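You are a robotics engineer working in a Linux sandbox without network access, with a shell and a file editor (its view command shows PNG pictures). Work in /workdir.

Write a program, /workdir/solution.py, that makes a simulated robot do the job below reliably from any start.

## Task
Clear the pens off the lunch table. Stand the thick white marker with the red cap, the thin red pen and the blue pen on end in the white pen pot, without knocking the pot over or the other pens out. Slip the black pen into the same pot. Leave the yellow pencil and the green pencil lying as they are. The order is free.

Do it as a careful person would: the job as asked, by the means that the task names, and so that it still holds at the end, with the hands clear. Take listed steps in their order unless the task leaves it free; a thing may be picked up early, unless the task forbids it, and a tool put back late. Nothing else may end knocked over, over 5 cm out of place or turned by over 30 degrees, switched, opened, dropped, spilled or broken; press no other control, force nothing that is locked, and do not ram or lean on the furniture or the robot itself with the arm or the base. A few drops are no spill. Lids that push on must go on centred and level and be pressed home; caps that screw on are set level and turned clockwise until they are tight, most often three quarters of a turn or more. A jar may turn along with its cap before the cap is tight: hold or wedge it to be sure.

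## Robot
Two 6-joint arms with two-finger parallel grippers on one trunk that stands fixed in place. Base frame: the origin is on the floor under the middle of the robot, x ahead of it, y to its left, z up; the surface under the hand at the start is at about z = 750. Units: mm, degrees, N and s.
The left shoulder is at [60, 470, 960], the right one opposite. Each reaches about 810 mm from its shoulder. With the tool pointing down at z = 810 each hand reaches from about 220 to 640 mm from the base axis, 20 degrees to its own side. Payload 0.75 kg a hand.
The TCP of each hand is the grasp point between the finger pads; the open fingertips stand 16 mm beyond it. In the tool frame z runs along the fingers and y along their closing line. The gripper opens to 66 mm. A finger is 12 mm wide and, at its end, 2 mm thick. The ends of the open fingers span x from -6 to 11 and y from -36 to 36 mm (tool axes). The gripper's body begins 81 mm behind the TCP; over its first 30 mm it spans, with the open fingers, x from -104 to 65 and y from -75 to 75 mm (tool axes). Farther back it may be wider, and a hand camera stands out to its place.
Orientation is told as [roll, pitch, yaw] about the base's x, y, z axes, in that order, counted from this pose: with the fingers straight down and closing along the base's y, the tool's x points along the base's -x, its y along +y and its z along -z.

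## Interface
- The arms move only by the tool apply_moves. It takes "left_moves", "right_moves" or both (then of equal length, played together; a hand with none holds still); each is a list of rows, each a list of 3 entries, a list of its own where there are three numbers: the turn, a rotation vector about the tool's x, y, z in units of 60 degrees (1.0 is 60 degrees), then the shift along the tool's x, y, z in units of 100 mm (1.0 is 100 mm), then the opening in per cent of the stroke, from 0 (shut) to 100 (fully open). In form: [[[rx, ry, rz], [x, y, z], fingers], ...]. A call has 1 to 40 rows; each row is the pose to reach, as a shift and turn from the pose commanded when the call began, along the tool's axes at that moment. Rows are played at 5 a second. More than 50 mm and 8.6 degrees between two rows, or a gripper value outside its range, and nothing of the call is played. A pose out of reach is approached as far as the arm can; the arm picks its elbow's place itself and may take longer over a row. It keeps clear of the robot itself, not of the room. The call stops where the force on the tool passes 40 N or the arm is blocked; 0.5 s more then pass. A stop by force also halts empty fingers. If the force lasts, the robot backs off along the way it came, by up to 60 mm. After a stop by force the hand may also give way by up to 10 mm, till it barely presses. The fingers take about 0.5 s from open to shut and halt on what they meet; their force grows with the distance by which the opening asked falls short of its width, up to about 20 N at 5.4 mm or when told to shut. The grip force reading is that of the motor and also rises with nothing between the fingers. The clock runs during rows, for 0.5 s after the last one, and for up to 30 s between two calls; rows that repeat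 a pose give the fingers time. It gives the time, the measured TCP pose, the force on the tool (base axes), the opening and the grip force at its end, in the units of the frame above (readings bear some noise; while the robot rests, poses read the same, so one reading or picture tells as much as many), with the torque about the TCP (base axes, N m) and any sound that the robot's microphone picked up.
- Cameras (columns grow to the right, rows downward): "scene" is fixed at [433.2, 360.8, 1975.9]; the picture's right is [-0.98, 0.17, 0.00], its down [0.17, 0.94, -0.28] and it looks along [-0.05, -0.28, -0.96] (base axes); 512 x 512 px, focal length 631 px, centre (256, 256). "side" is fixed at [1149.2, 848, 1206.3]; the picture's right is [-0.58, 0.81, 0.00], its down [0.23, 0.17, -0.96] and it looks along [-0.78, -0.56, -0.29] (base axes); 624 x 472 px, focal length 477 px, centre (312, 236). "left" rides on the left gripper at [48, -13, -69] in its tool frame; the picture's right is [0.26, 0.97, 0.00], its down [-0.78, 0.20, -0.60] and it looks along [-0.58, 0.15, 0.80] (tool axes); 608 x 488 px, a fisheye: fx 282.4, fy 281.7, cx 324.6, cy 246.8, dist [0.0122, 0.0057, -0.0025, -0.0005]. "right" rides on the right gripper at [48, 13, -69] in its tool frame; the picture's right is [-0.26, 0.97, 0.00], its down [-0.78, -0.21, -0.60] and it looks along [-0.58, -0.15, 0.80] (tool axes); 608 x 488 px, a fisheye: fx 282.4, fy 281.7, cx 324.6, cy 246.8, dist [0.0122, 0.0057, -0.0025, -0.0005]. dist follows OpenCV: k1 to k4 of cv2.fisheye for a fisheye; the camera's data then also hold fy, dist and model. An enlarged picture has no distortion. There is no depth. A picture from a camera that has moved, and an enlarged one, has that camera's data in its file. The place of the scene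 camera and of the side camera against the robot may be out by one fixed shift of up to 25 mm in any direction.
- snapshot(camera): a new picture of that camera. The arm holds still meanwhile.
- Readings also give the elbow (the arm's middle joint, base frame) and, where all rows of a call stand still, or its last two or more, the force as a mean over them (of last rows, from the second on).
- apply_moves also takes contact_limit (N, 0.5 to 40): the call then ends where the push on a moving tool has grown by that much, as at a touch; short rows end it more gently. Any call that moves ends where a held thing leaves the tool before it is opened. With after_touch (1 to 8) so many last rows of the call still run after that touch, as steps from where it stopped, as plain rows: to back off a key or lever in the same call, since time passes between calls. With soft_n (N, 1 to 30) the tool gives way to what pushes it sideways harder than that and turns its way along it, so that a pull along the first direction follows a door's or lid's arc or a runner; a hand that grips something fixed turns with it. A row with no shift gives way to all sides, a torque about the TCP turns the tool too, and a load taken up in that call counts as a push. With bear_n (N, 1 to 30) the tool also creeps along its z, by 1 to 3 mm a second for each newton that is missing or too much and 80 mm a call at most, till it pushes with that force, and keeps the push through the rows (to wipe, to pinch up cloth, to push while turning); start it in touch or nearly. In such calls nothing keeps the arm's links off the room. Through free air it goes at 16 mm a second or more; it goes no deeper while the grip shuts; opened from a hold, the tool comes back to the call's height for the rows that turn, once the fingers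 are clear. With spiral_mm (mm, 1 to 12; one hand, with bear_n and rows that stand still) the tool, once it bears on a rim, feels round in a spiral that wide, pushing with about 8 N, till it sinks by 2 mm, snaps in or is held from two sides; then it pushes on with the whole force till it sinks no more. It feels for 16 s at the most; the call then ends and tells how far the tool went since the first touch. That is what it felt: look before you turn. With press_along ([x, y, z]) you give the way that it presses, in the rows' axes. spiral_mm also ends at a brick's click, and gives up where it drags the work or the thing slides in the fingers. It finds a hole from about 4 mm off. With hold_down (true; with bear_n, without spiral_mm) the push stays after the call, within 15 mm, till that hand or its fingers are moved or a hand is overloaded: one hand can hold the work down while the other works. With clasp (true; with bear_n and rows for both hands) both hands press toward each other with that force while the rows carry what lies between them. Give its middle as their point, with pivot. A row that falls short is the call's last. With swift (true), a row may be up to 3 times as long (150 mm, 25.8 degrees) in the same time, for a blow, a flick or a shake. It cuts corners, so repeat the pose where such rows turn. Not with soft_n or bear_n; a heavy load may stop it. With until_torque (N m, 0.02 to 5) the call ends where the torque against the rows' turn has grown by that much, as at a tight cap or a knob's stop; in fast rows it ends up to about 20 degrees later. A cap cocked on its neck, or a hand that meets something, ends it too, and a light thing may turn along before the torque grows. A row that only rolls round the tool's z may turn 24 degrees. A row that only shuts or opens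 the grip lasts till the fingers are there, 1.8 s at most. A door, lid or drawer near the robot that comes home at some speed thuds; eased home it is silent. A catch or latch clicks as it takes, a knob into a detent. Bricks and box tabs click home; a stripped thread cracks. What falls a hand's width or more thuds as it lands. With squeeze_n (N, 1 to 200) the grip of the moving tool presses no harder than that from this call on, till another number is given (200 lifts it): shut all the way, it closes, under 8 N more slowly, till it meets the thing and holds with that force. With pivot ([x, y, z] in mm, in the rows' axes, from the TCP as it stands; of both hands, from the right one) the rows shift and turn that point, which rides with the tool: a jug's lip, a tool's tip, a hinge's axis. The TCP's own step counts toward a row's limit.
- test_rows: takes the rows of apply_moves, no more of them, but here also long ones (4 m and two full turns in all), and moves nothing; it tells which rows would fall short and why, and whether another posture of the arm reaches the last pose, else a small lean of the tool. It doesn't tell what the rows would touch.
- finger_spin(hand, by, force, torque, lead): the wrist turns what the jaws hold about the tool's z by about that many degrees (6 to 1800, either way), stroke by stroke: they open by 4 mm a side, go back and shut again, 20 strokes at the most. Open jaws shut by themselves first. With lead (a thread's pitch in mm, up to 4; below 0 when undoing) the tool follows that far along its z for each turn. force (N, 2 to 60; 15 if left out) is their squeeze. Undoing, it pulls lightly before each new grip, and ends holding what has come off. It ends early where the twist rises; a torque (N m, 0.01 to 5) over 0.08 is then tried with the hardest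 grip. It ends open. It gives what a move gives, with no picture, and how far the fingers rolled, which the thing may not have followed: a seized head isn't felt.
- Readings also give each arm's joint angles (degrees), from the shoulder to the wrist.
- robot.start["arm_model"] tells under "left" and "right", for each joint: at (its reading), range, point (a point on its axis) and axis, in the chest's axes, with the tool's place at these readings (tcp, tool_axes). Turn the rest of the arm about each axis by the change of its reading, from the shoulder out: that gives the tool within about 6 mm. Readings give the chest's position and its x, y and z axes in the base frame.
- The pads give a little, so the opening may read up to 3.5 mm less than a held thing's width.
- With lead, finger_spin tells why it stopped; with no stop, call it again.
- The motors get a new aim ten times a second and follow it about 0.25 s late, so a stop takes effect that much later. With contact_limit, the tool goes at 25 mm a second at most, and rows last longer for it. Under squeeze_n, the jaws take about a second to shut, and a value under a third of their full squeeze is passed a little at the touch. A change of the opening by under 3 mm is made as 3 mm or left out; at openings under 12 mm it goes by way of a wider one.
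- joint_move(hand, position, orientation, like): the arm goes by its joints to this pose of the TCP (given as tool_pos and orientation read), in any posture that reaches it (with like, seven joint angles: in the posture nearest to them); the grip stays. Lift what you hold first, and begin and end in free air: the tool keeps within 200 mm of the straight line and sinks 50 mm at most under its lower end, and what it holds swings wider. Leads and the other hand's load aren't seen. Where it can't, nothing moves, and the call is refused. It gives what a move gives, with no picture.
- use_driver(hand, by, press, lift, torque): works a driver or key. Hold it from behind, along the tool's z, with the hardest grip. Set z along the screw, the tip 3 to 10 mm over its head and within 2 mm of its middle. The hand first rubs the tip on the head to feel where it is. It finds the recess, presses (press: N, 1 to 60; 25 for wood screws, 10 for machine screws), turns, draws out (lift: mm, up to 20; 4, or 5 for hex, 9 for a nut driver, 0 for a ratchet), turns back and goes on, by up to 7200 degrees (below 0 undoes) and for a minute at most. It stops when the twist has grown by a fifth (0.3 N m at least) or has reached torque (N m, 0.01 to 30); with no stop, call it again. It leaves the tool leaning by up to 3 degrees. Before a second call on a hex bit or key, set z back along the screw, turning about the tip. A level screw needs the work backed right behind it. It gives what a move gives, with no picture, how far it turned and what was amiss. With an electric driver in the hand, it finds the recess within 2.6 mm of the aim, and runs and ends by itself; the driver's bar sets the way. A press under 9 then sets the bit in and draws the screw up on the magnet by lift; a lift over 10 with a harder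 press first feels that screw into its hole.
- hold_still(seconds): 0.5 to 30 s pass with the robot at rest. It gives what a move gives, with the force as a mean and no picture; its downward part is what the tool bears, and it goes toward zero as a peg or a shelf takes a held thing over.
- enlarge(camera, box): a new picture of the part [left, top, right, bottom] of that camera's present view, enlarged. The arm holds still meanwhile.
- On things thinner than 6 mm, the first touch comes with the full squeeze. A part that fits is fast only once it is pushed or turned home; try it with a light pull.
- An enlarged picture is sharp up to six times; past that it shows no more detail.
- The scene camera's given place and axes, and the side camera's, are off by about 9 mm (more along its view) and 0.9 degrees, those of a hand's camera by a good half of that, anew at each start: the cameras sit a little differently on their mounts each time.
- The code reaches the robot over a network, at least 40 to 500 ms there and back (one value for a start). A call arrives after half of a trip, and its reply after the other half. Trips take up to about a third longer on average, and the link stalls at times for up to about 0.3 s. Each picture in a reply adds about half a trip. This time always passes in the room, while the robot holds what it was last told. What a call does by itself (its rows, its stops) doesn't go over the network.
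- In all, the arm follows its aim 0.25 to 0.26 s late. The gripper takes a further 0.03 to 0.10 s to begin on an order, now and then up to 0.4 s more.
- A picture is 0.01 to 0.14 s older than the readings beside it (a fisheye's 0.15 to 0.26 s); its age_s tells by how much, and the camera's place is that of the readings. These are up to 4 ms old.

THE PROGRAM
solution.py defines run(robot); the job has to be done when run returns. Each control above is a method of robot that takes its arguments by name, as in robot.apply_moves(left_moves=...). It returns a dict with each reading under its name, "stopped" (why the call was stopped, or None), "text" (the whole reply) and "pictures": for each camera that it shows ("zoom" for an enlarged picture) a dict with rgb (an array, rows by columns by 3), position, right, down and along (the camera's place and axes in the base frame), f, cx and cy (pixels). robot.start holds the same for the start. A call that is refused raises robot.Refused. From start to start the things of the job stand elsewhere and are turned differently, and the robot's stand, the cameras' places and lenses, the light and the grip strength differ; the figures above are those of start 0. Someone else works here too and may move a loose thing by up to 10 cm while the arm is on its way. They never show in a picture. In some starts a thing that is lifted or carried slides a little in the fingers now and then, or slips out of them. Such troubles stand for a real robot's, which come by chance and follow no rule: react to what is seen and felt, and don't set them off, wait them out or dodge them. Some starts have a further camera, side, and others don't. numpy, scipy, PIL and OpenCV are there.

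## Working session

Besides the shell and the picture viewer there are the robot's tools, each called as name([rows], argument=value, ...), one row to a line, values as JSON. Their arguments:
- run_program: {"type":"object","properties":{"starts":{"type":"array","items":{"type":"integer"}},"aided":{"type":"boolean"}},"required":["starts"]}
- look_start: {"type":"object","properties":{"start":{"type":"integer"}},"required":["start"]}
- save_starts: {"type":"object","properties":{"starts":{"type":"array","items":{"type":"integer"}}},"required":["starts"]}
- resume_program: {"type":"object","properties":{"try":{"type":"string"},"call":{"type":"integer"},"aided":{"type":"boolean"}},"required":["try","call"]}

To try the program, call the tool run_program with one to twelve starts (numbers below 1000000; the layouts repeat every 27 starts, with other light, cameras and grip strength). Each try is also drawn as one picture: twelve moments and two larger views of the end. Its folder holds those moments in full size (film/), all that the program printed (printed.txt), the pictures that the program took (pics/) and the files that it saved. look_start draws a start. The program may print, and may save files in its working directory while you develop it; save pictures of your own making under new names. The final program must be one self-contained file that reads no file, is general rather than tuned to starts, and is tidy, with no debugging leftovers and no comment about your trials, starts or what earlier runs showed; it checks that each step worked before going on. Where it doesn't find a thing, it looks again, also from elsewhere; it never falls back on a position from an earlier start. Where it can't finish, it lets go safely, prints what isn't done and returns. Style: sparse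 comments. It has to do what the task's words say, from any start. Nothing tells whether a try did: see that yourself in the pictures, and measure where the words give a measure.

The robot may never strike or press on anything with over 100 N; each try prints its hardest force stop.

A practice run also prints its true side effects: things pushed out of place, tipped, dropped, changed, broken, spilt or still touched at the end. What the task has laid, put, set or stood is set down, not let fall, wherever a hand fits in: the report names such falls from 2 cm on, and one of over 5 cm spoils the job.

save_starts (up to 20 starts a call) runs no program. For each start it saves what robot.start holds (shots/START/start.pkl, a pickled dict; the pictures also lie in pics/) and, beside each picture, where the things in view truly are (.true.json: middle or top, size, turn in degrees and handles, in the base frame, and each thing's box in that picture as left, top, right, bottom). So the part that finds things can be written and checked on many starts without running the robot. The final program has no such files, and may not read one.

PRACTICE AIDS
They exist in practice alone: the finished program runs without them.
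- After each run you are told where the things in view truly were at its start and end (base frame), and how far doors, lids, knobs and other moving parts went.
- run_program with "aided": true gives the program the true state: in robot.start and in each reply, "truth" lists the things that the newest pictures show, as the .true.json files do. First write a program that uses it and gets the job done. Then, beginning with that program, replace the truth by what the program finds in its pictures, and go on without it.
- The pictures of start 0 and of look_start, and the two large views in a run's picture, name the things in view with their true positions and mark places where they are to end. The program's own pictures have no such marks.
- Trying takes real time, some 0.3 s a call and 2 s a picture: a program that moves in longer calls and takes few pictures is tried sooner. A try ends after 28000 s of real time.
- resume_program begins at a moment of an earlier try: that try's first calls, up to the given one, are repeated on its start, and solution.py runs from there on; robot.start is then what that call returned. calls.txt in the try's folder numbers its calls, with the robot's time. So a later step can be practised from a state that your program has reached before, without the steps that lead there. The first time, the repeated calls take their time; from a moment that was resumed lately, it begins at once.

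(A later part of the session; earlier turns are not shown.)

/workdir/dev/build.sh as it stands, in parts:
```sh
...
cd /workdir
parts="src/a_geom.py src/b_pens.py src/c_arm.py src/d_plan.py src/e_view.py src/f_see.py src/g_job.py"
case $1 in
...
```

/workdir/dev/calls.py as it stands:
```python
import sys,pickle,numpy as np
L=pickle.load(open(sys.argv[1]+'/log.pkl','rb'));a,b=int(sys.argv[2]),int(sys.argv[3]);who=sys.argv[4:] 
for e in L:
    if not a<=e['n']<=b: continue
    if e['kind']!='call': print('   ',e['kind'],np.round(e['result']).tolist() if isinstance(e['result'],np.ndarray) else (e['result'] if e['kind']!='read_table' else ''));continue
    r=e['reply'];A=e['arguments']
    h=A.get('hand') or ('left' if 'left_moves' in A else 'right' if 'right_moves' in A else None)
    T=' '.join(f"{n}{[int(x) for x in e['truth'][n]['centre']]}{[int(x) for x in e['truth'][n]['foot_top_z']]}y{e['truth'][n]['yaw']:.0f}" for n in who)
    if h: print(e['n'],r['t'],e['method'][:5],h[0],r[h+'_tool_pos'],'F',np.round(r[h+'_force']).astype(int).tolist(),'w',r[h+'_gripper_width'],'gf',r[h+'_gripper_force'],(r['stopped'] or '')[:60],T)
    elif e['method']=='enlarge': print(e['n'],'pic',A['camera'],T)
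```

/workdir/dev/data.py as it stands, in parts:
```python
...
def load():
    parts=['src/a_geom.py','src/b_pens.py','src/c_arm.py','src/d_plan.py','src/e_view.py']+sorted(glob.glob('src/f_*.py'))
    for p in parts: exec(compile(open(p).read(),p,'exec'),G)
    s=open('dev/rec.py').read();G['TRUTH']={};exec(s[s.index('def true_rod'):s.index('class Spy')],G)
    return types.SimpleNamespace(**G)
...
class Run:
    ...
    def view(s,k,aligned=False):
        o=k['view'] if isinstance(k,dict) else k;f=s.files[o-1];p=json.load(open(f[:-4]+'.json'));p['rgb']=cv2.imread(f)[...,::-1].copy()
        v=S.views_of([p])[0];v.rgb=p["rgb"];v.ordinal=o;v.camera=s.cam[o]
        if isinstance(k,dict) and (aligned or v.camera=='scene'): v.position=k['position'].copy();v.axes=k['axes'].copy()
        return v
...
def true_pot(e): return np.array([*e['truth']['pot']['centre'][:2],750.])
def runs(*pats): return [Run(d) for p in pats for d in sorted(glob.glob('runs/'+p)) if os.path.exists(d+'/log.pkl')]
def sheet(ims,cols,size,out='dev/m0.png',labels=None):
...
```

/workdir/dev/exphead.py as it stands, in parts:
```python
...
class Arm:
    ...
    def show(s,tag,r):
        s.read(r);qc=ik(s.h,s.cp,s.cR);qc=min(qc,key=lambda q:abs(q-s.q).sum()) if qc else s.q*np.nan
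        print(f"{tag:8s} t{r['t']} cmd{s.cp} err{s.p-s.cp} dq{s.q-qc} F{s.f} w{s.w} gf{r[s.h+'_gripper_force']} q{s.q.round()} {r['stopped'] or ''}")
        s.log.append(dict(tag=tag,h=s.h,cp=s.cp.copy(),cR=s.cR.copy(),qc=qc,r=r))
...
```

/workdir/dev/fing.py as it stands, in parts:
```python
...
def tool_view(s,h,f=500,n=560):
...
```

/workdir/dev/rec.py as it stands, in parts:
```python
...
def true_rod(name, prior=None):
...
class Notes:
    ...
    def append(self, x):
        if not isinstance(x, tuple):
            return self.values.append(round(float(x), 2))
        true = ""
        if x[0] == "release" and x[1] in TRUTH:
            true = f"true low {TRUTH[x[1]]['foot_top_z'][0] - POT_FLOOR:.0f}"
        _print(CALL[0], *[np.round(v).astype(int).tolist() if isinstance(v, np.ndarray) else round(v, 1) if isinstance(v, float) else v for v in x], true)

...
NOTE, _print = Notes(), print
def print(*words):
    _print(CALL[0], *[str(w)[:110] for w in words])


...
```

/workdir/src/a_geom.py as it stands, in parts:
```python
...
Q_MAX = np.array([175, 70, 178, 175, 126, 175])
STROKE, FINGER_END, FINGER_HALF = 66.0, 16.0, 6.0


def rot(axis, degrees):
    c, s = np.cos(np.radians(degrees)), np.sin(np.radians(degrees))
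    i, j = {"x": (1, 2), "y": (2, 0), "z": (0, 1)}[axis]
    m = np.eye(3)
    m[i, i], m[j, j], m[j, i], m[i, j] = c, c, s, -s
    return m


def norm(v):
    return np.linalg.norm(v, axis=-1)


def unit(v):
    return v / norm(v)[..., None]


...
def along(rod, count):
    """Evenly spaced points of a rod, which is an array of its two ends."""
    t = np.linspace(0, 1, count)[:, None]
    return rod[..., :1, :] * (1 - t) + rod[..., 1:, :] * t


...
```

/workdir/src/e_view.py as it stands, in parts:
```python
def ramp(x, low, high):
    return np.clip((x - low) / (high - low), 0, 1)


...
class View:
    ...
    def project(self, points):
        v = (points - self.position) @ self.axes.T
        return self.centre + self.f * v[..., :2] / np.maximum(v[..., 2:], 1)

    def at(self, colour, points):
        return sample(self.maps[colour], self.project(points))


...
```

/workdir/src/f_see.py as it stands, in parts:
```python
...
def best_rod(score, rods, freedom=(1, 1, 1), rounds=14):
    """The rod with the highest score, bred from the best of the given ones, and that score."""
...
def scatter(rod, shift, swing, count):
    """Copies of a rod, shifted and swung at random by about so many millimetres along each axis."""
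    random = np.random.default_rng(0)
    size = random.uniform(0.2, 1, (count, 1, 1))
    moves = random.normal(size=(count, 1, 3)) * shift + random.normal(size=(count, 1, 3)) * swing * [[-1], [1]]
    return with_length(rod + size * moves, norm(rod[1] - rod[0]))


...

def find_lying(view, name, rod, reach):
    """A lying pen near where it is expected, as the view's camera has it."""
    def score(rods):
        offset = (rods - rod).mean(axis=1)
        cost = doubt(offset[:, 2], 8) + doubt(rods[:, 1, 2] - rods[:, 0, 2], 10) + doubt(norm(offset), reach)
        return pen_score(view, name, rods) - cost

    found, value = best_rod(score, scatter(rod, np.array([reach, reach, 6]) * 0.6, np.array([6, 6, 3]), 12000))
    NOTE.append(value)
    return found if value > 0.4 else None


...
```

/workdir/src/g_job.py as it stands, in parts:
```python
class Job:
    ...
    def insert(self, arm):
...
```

View /workdir/dev/m0.png

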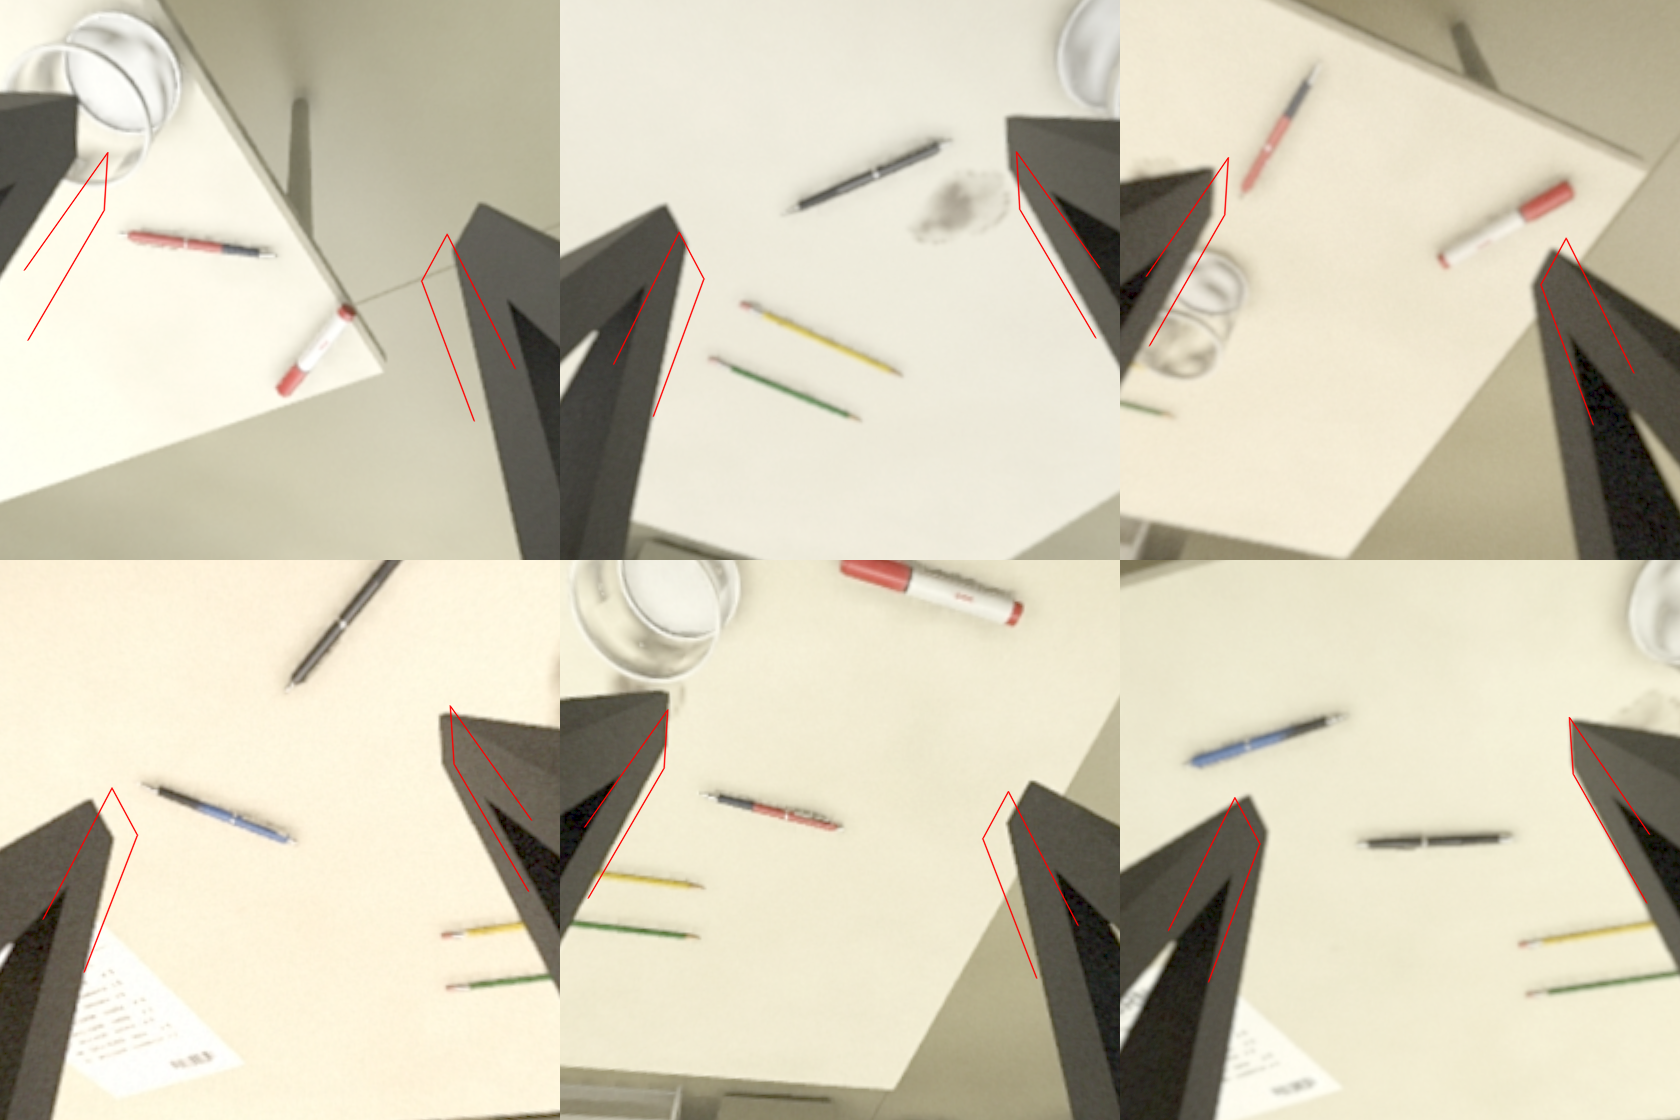

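```bash
cd /workdir; python - <<'E'
import sys;sys.path.insert(0,'dev');from sub import *
sub('src/f_see.py',('''def find_lying(''','''def camera_error(view, p, r):
    """How far off a hand camera's given place is, in tool axes, judged by the open fingertips; None if they do not show."""
    outlines = p + FINGER_OUTLINE * [[[1, 1, 1]], [[1, -1, 1]]] @ r.T
    edges = np.stack([outlines[:, :-1], outlines[:, 1:]], axis=2)
    points = along(edges, 9)[:, :, 1:-1]
    outward = unit(np.cross(edges[:, :, 1:] - edges[:, :, :1], points - view.position))
    outward *= np.sign(np.sum(outward * (points - outlines.mean(axis=1)[:, None, None]), axis=-1, keepdims=True))
    tips = outlines[:, 1]

    def score(rods):
        seen = points + (rods - tips).mean(axis=1)[:, None, None, None]
        steps = [ramp(view.at("shine", seen + k * outward) - view.at("shine", seen - k * outward), 0, 2) for k in (0.4, 1.5)]
        return np.mean(steps, axis=(0, 3, 4)).prod(axis=1) ** 0.5

    found, value = best_rod(score, scatter(tips, 11, 0, 12000), rounds=20)
    NOTE.append(value)
    return (found - tips).mean(axis=0) @ r if value > 0.3 else None


def find_lying('''))
sub('src/a_geom.py',('''STROKE, FINGER_END, FINGER_HALF = 66.0, 16.0, 6.0
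''','''STROKE, FINGER_END, FINGER_HALF = 66.0, 16.0, 6.0
FINGER_OUTLINE = np.array([[-8, 44, 0], [-6, 33.5, 16], [6, 33, 16], [8.5, 33, 0]])
'''))
E
cat > dev/t_fing.py <<'E'
import sys;sys.path.insert(0,'dev');from fing import *
from scipy.optimize import minimize
V=[tool_view(s,h) for s in range(0,16) for h in('left','right')]
def fit(v):
    G['NOTE']=[];e=S.camera_error(v,np.zeros(3),np.eye(3));return e,G['NOTE'][0]
def total(o):
    G['FINGER_OUTLINE']=o;return np.mean([fit(v)[1] for v in V[:12]])
o=G['FINGER_OUTLINE'].copy();best=total(o);print(best)
for step in(2,1):
  for i,j in((0,1),(3,0),(1,1),(1,0)):
    for d in(step,-step):
        while True:
            c=o.copy();c[i,j]+=d*(.4 if i==1 else 1);t=total(c)
            if t<=best+1e-3:break
            o,best=c,t;print(o.tolist(),best,flush=True)
E
time python dev/t_fing.py
```

```text
0.3593262
[[-8.0, 42.0, 0.0], [-6.0, 33.5, 16.0], [6.0, 33.0, 16.0], [8.5, 33.0, 0.0]] 0.37062967
[[-8.0, 40.0, 0.0], [-6.0, 33.5, 16.0], [6.0, 33.0, 16.0], [8.5, 33.0, 0.0]] 0.38640043
[[-8.0, 38.0, 0.0], [-6.0, 33.5, 16.0], [6.0, 33.0, 16.0], [8.5, 33.0, 0.0]] 0.4081665
[[-8.0, 36.0, 0.0], [-6.0, 33.5, 16.0], [6.0, 33.0, 16.0], [8.5, 33.0, 0.0]] 0.45836774
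[[-8.0, 34.0, 0.0], [-6.0, 33.5, 16.0], [6.0, 33.0, 16.0], [8.5, 33.0, 0.0]] 0.5576858
[[-8.0, 34.0, 0.0], [-6.0, 33.5, 16.0], [6.0, 33.0, 16.0], [10.5, 33.0, 0.0]] 0.6464246
[[-8.0, 34.0, 0.0], [-6.0, 33.5, 16.0], [6.0, 33.0, 16.0], [12.5, 33.0, 0.0]] 0.66022646
[[-8.0, 34.0, 0.0], [-5.2, 33.5, 16.0], [6.0, 33.0, 16.0], [12.5, 33.0, 0.0]] 0.6745563
[[-8.0, 34.0, 0.0], [-4.4, 33.5, 16.0], [6.0, 33.0, 16.0], [12.5, 33.0, 0.0]] 0.6789699
[[-8.0, 34.0, 0.0], [-4.4, 33.1, 16.0], [6.0, 33.0, 16.0], [12.5, 33.0, 0.0]] 0.68582296
[[-8.0, 34.0, 0.0], [-4.0, 33.1, 16.0], [6.0, 33.0, 16.0], [12.5, 33.0, 0.0]] 0.6870756
real	1m16.274s
user	1m1.692s
sys	0m15.831s
```

```bash
cd /workdir; cat > dev/t_fing.py <<'E'
import sys;sys.path.insert(0,'dev');from fing import *
V=[tool_view(s,h) for s in range(0,6) for h in('left','right')]
def fit(v):
    G['NOTE']=[];e=S.camera_error(v,np.zeros(3),np.eye(3));return e,G['NOTE'][0]
def total(o):
    G['FINGER_OUTLINE']=o;return np.mean([fit(v)[1] for v in V[:12]])
o=np.array([[-13,38,0],[-6,33,16],[6,33,16],[11.5,33,0.]]);best=total(o);print(best)
for step in(1.,.5):
  for i,j in((0,0),(0,1),(3,0),(3,1),(1,1),(1,0)):
    for d in(step,-step):
        while True:
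            c=o.copy();c[i,j]+=d*(.5 if i==1 else 1);t=total(c)
            if t<=best+2e-3:break
            o,best=c,t;print(o.tolist(),best,flush=True)
G['FINGER_OUTLINE']=o
ims=[]
for v in V[:6]:
    e,val=fit(v);im=np.clip(255*(v.rgb/255.)**.5,0,255).astype(np.uint8)
    for s in(1,-1): cv2.polylines(im,[(v.project(o*[1,s,1]+e)*16).astype(np.int32)],False,(255,0,0),1,cv2.LINE_AA,4)
    ims.append(im[60:400])
sheet(ims,3,560)
E
time python dev/t_fing.py
```

```text
0.60960686
[[-14.0, 38.0, 0.0], [-6.0, 33.0, 16.0], [6.0, 33.0, 16.0], [11.5, 33.0, 0.0]] 0.6245471
[[-15.0, 38.0, 0.0], [-6.0, 33.0, 16.0], [6.0, 33.0, 16.0], [11.5, 33.0, 0.0]] 0.6331229
[[-15.0, 37.0, 0.0], [-6.0, 33.0, 16.0], [6.0, 33.0, 16.0], [11.5, 33.0, 0.0]] 0.6372165
[[-15.0, 37.0, 0.0], [-6.0, 33.0, 16.0], [6.0, 33.0, 16.0], [11.5, 34.0, 0.0]] 0.6404465
[[-15.0, 37.0, 0.0], [-6.0, 33.5, 16.0], [6.0, 33.0, 16.0], [11.5, 34.0, 0.0]] 0.6434412
[[-15.0, 37.0, 0.0], [-5.5, 33.5, 16.0], [6.0, 33.0, 16.0], [11.5, 34.0, 0.0]] 0.6528274
[[-15.0, 37.0, 0.0], [-5.0, 33.5, 16.0], [6.0, 33.0, 16.0], [11.5, 34.0, 0.0]] 0.65832907
[[-14.5, 37.0, 0.0], [-5.0, 33.5, 16.0], [6.0, 33.0, 16.0], [11.5, 34.0, 0.0]] 0.6623582
[[-14.5, 37.0, 0.0], [-5.0, 33.5, 16.0], [6.0, 33.0, 16.0], [11.5, 34.5, 0.0]] 0.66662544
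[[-14.5, 37.0, 0.0], [-5.0, 33.5, 16.0], [6.0, 33.0, 16.0], [11.5, 35.0, 0.0]] 0.66902137
[[-14.5, 37.0, 0.0], [-5.0, 33.25, 16.0], [6.0, 33.0, 16.0], [11.5, 35.0, 0.0]] 0.67248076
[[-14.5, 37.0, 0.0], [-4.75, 33.25, 16.0], [6.0, 33.0, 16.0], [11.5, 35.0, 0.0]] 0.67528844
[[-14.5, 37.0, 0.0], [-4.5, 33.25, 16.0], [6.0, 33.0, 16.0], [11.5, 35.0, 0.0]] 0.67733175
real	1m40.654s
user	1m23.432s
sys	0m20.082s
```

View /workdir/dev/m0.png

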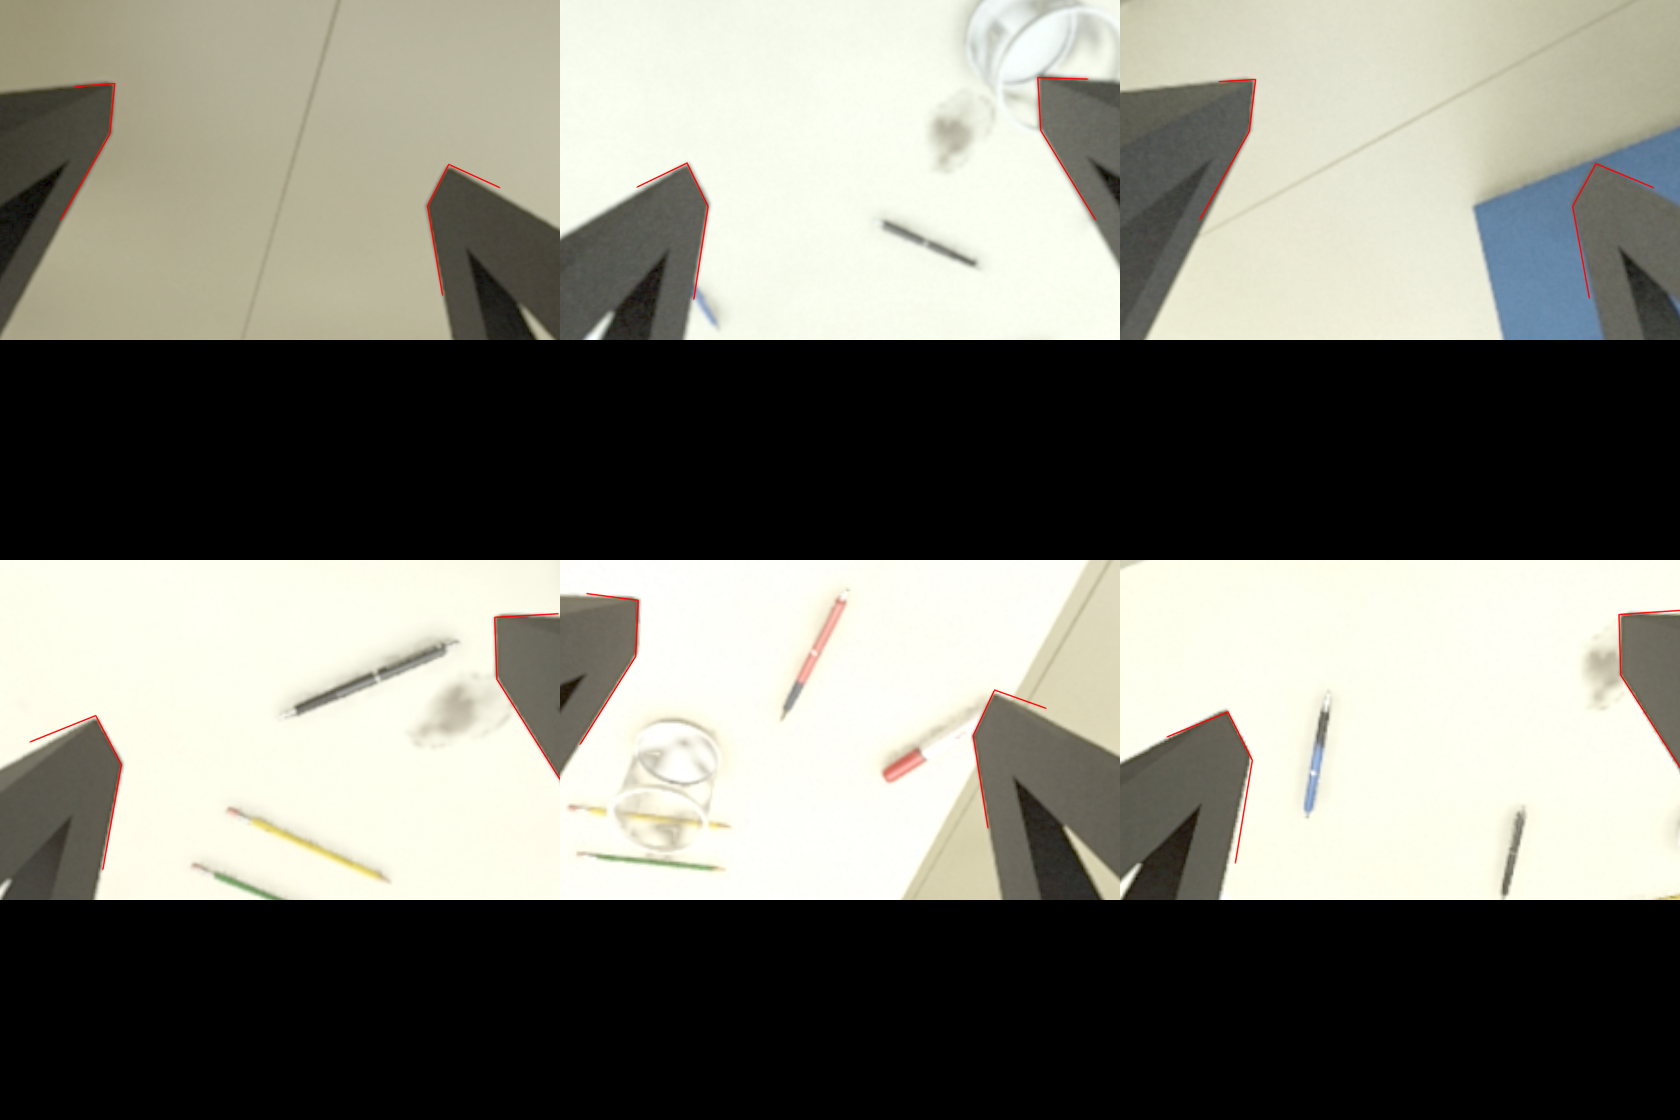

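```bash
cd /workdir; sed -i 's/^FINGER_OUTLINE = .*/FINGER_OUTLINE = np.array([[-14, 37, 0], [-5, 33, 16], [6, 33, 16], [11.5, 34, 0]])/' src/a_geom.py
cat > dev/t_fing.py <<'E'
import sys;sys.path.insert(0,'dev');from fing import *
E={};VAL=[]
for s in range(80):
    for h in('left','right'):
        G['NOTE']=[];e=S.camera_error(tool_view(s,h),np.zeros(3),np.eye(3));VAL.append(G['NOTE'][0])
        if e is not None: E[s,h]=e
A=np.array(list(E.values()));print(len(A),A.mean(0),A.std(0),np.abs(A).max(0));print(np.round(np.sort(VAL)[:20]*100))
R=S.rot('y',-20)@S.DOWN
for s in(1,3,10,11,13,14,28,4,5,9):
    print(s,*[f"{h} {R@E[s,h]}" for h in('left','right') if (s,h) in E])
E
time python dev/t_fing.py
```

```text
160 [ 2.8 -0.2 -0.9] [4.7 3.2 5.5] [16.1  8.5 15. ]
[44. 51. 53. 53. 53. 55. 55. 55. 56. 56. 57. 57. 57. 58. 58. 58. 59. 60. 60. 60.]
1 left [-3.5  4.6 -0.8] right [-13.2   3.3   7.1]
3 left [ 1.4 -2.2  1.8] right [-2.8 -3.   3.4]
10 left [-1.1 -3.8 -2.6] right [-4.8 -2.8  3.2]
11 left [-4.5 -0.7  2.9] right [-2.3  2.4  5.3]
13 left [ 1.8 -2.4 -3.6] right [-0.3  2.7  4.6]
14 left [ 2.5  4.3 -3.6] right [-0.5 -0.9 -5.3]
28 left [-14.9  -2.5   4.6] right [-5.  -1.  -3.8]
4 left [-7.2 -1.5  2.9] right [-5.   5.7  4.5]
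5 left [-0.4  3.5 -0.2] right [-2.6 -1.7  0.4]
9 left [-6.2  1.1  1.8] right [ 3.1  0.9 -2.5]
real	0m35.920s
user	0m35.176s
sys	0m2.265s
```

```bash
cd /workdir; cat > dev/t_stay.py <<'E'
import sys;sys.path.insert(0,'dev');from data import *
ims=[];lab=[]
for r in runs(*sys.argv[1:]):
    for i,e in enumerate(r.log):
        if e['kind']=='call' and e['method']=='enlarge' and e['arguments']['camera']=='scene' and r.log[i-1].get('method') in('joint_move','apply_moves') and (i+1==len(r.log) or r.log[i+1].get('arguments',{}).get('camera') if r.log[i+1]['kind']=='call' else 1)!='scene' and r.log[i+1]['kind']=='call':
            v=r.view(e['picture']);ims.append(v.rgb);lab.append(f"{r.name[4:]} c{e['n']}")
print(len(ims));sheet(ims[:32],8,240,labels=lab)
E
python dev/t_stay.py 014_start28 014_start14 014_start5
```

```text
19
```

View /workdir/dev/m0.png

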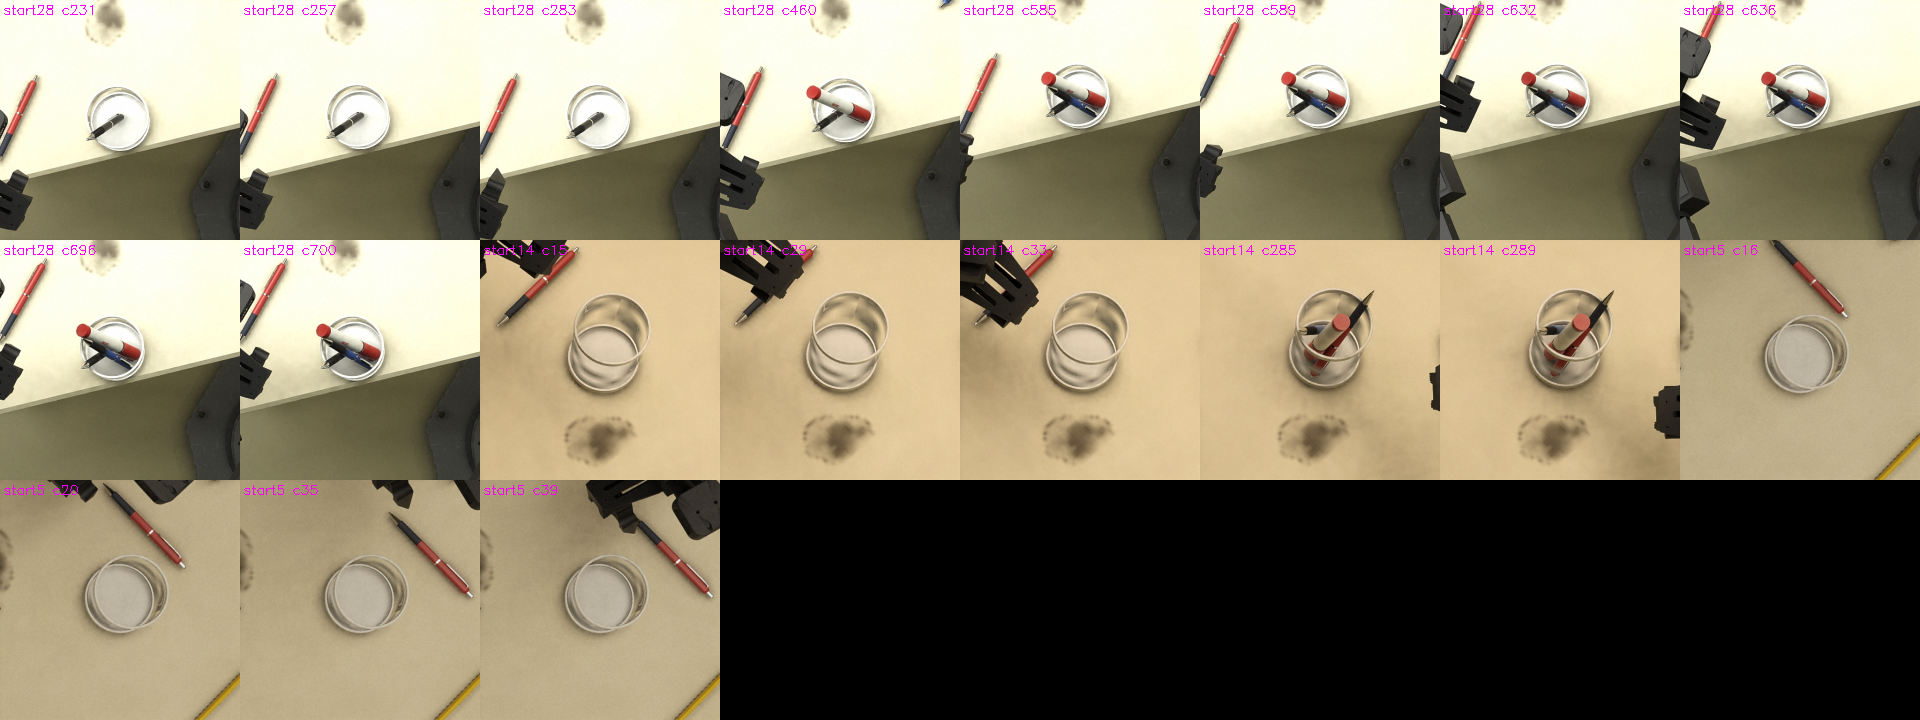

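```bash
cd /workdir; python dev/calls.py runs/014_start5 441 452 black pot | cut -c1-220; python dev/calls.py runs/014_start5 476 490 black | cut -c1-200;python dev/show.py 014_start5:430:512 6 310
```

```text
441 pic right black[594, 29, 973][902, 1044]y-26 pot[585, 33, 799][750, 848]y152
    align_with_pot True
    find_held [[605.0, 19.0, 1045.0], [588.0, 27.0, 905.0]]
442 568.5 apply l [586.2, 25.8, 1050.8] F [-10, 13, -8] w 8.2 gf 20.7  black[594, 28, 998][927, 1069]y-29 pot[585, 33, 799][750, 848]y152
443 569.5 apply l [586.8, 25.2, 1058.7] F [-12, 16, -8] w 8.2 gf 21.0  black[595, 27, 1006][934, 1077]y-28 pot[585, 33, 799][750, 848]y152
444 571.0 apply l [583.0, 28.5, 1013.8] F [9, -10, 4] w 8.2 gf 21.1  black[591, 31, 961][890, 1032]y-26 pot[585, 33, 799][750, 848]y152
445 572.4 apply l [577.3, 29.7, 993.5] F [8, -9, 4] w 8.2 gf 21.2  black[575, 36, 944][877, 1011]y-20 pot[585, 33, 799][750, 848]y152
446 573.7 apply l [575.2, 31.4, 980.5] F [3, -3, 6] w 8.2 gf 20.9  black[570, 39, 932][868, 997]y-19 pot[585, 33, 799][750, 848]y152
448 pic right black[570, 39, 931][866, 996]y-19 pot[585, 33, 799][750, 848]y152
    align_with_pot True
    find_held [[595.0, 20.0, 993.0], [540.0, 55.0, 867.0]]
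449 578.2 apply l [583.7, 23.7, 1036.6] F [-11, 13, -6] w 7.9 gf 22.0  black[577, 31, 989][925, 1053]y-22 pot[585, 33, 799][750, 848]y152
450 579.4 joint l [574.1, 35.4, 1121.1] F [18, -19, 3] w 8.2 gf 21.9  black[571, 37, 1073][1006, 1140]y-14 pot[585, 33, 799][750, 848]y152
451 581.3 joint l [504.7, 407.4, 1115.8] F [16, -6, 9] w 8.2 gf 21.2  black[515, 368, 1094][1073, 1115]y91 pot[585, 33, 799][750, 848]y152
452 583.1 joint l [234.3, 509.1, 1074.0] F [10, 1, 6] w 8.2 gf 21.5  black[281, 507, 1063][1050, 1077]y178 pot[585, 33, 799][750, 848]y152
476 618.3 joint l [577.1, 34.1, 1086.2] F [-20, 12, -4] w 7.9 gf 21.0  black[580, 42, 1041][973, 1108]y-68
477 619.3 joint l [584.9, 28.7, 1029.2] F [-17, 12, -1] w 7.9 gf 21.2  black[584, 39, 984][918, 1050]y-62
478 621.1 joint r [431.3, -341.9, 1122.6] F [-10, -6, -7] w 66.0 gf 0.1  black[584, 38, 984][918, 1050]y-62
479 622.8 joint r [375.2, 16.8, 1122.9] F [-8, -20, -9] w 66.0 gf 0.2  black[584, 38, 984][918, 1050]y-62
480 623.9 joint r [379.9, 29.6, 1077.6] F [2, 1, 6] w 66.0 gf 0.0  black[584, 38, 984][918, 1050]y-62
482 pic right black[584, 37, 984][918, 1050]y-62
    align_with_pot True
483 627.7 joint r [447.0, -38.2, 1048.5] F [17, 22, 7] w 66.0 gf 0.0  black[584, 37, 984][918, 1050]y-62
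484 629.3 joint r [499.1, -113.0, 1093.2] F [20, 14, 8] w 66.0 gf 0.0  black[584, 37, 984][918, 1050]y-62
485 630.3 joint r [504.2, -109.6, 1067.3] F [-2, 0, 4] w 66.0 gf 0.0  black[584, 37, 984][918, 1050]y-62
487 pic right black[584, 37, 984][918, 1050]y-62
    align_with_pot True
    find_held [[602.0, 2.0, 1047.0], [573.0, 59.0, 920.0]]
488 635.2 joint r [234.2, -507.5, 1073.2] F [9, 0, 5] w 66.0 gf 0.1  black[584, 37, 984][918, 1049]y-62
489 636.3 joint r [239.7, -510.1, 1060.7] F [-1, 2, 2] w 66.0 gf 0.1  black[584, 37, 983][918, 1049]y-62
490 637.4 joint l [573.6, 34.6, 1113.6] F [19, -11, 2] w 7.9 gf 21.7  black[577, 41, 1068][999, 1136]y-72
```

View /workdir/dev/m0.png

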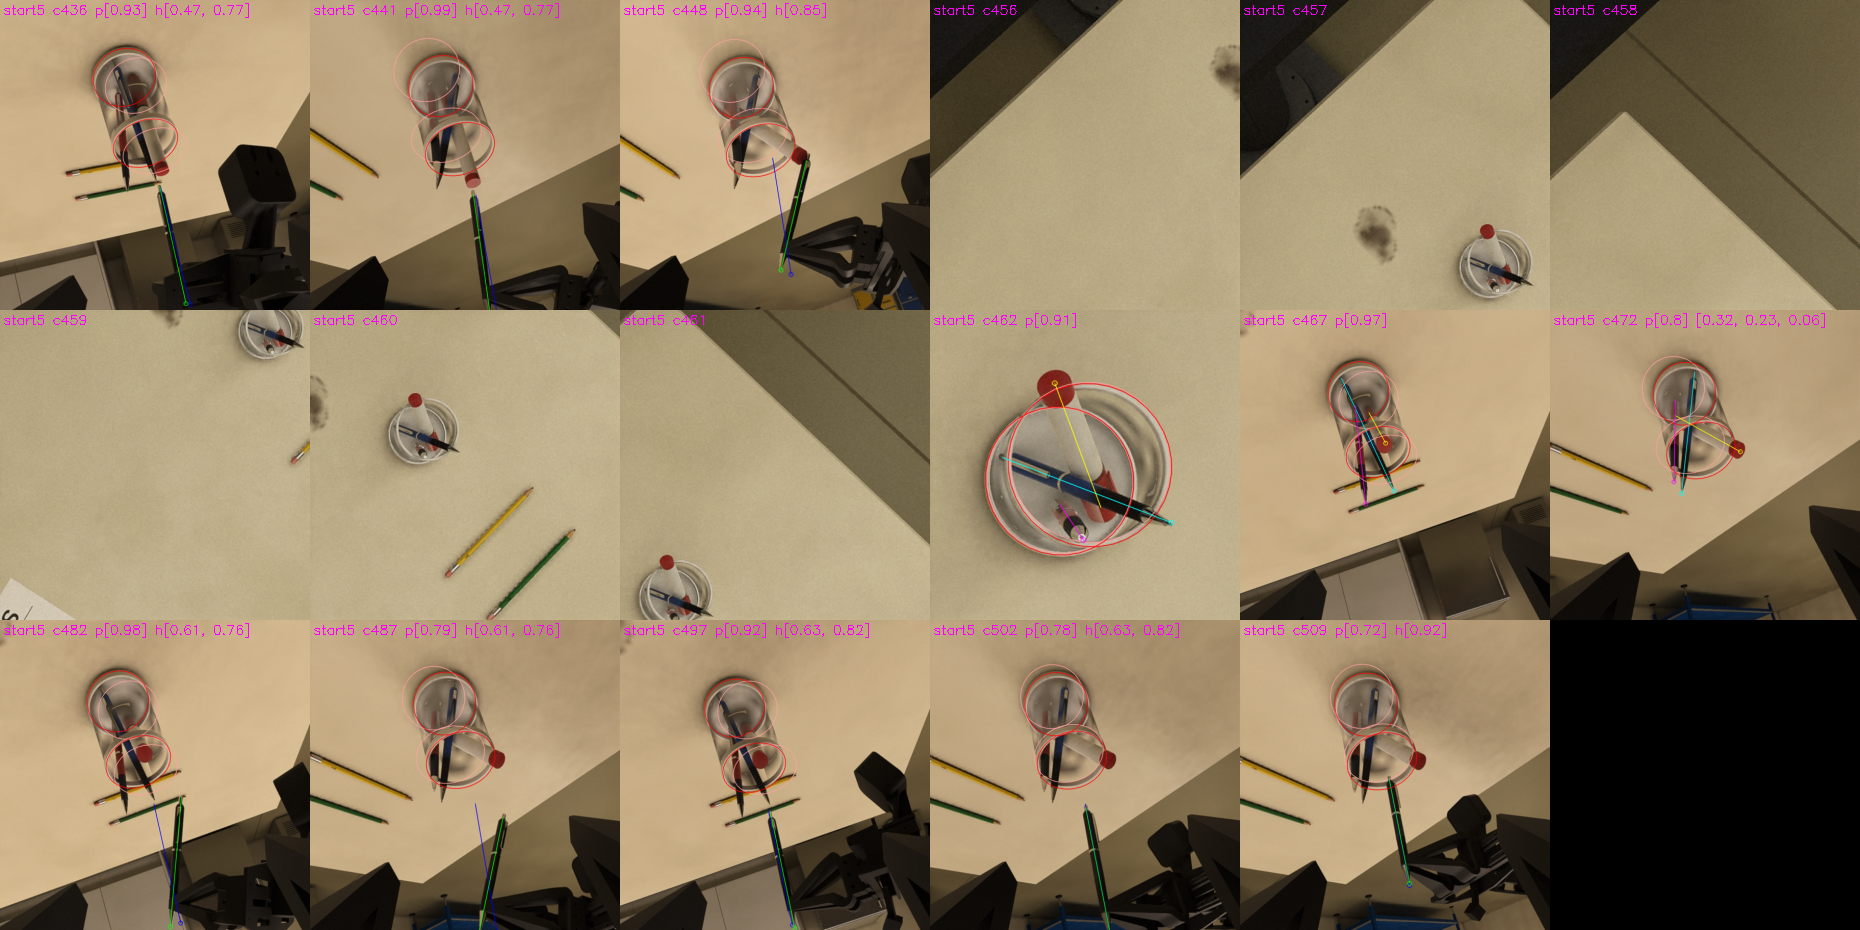

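```bash
cd /workdir; cat > dev/t_pe.py <<'E'
import sys;sys.path.insert(0,'dev');from data import *
for r in runs(*sys.argv[1:]):
    for e in r.of('find_potted'):
        pot=np.array(e['arguments'][2]);tp=true_pot(e);o=[]
        for n in e['arguments'][1]:
            t=e['truth'][n];c=np.array(t['centre'])-tp
            if S.norm(c[:2])>60: continue
            if n not in e['result']: o.append(f"{n}: MISSED");continue
            f=e['result'][n]-pot
            top=f[f[:,2].argmax()];low=f[f[:,2].argmin()]
            tr=true_rod(e,n,f+tp)-tp
            d=S.norm(f.mean(0)-c)
            if d>7 or t['foot_top_z'][0]>760: o.append(f"{n}: err {d:.0f} est {f.mean(0)} true {c} z {t['foot_top_z']}")
        if o: print(r.name,e['n'],*o,sep=' | ')
E
python dev/t_pe.py '010*' '014*'; python dev/calls.py runs/014_start5 441 448 marker | cut -c1-200
```

```text
010_start1 | 491 | blue: err 15 est [-3.3 23.4 63.7] true [ 7. 13. 64.] z [752.0, 877.0]
014_start10 | 504 | marker: err 8 est [ 12.3 -19.7  68.5] true [  9. -13.  70.] z [752.0, 887.0]
014_start13 | 342 | blue: MISSED | black: err 21 est [-7.7 14.2 64.7] true [-6. -4. 74.] z [753.0, 896.0]
014_start13 | 390 | marker: err 22 est [  4.7 -26.7  68.8] true [16. -8. 67.] z [752.0, 882.0] | red: err 18 est [ 6.4  8.3 69.8] true [ 0. -6. 62.] z [750.0, 875.0] | blue: err 34 est [ -9.  -20.4  68.9] true [-10.  13.  66.] z [751.0, 880.0] | black: err 23 est [-11.   14.8  62.6] true [-6. -4. 74.] z [753.0, 896.0]
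014_start28 | 580 | blue: err 7 est [ 1.1 15.8 64.9] true [ 0.  9. 67.] z [751.0, 884.0] | black: err 12 est [ 1.7 10.1 66.8] true [11. 17. 70.] z [752.0, 888.0]
014_start28 | 626 | blue: err 7 est [ 0.9 15.8 65.2] true [ 0.  9. 67.] z [751.0, 884.0] | black: err 15 est [-1.1  9.7 64. ] true [11. 17. 70.] z [752.0, 888.0]
014_start28 | 689 | black: err 13 est [ 5.9  4.8 69.4] true [11. 17. 70.] z [752.0, 888.0]
014_start28 | 786 | blue: err 8 est [-0.3 14.6 62.3] true [-2. 10. 68.] z [752.0, 885.0] | black: err 17 est [-3.9 10.2 64.4] true [11. 17. 70.] z [752.0, 888.0]
441 pic right marker[585, 43, 821][754, 889]y-63
    align_with_pot True
    find_held [[605.0, 19.0, 1045.0], [588.0, 27.0, 905.0]]
442 568.5 apply l [586.2, 25.8, 1050.8] F [-10, 13, -8] w 8.2 gf 20.7  marker[585, 43, 821][754, 889]y-63
443 569.5 apply l [586.8, 25.2, 1058.7] F [-12, 16, -8] w 8.2 gf 21.0  marker[585, 43, 821][754, 889]y-63
444 571.0 apply l [583.0, 28.5, 1013.8] F [9, -10, 4] w 8.2 gf 21.1  marker[585, 43, 821][754, 889]y-63
445 572.4 apply l [577.3, 29.7, 993.5] F [8, -9, 4] w 8.2 gf 21.2  marker[579, 42, 817][752, 882]y-5
446 573.7 apply l [575.2, 31.4, 980.5] F [3, -3, 6] w 8.2 gf 20.9  marker[580, 42, 817][751, 882]y-6
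448 pic right marker[580, 41, 817][751, 882]y-5
    align_with_pot True
    find_held [[595.0, 20.0, 993.0], [540.0, 55.0, 867.0]]
```

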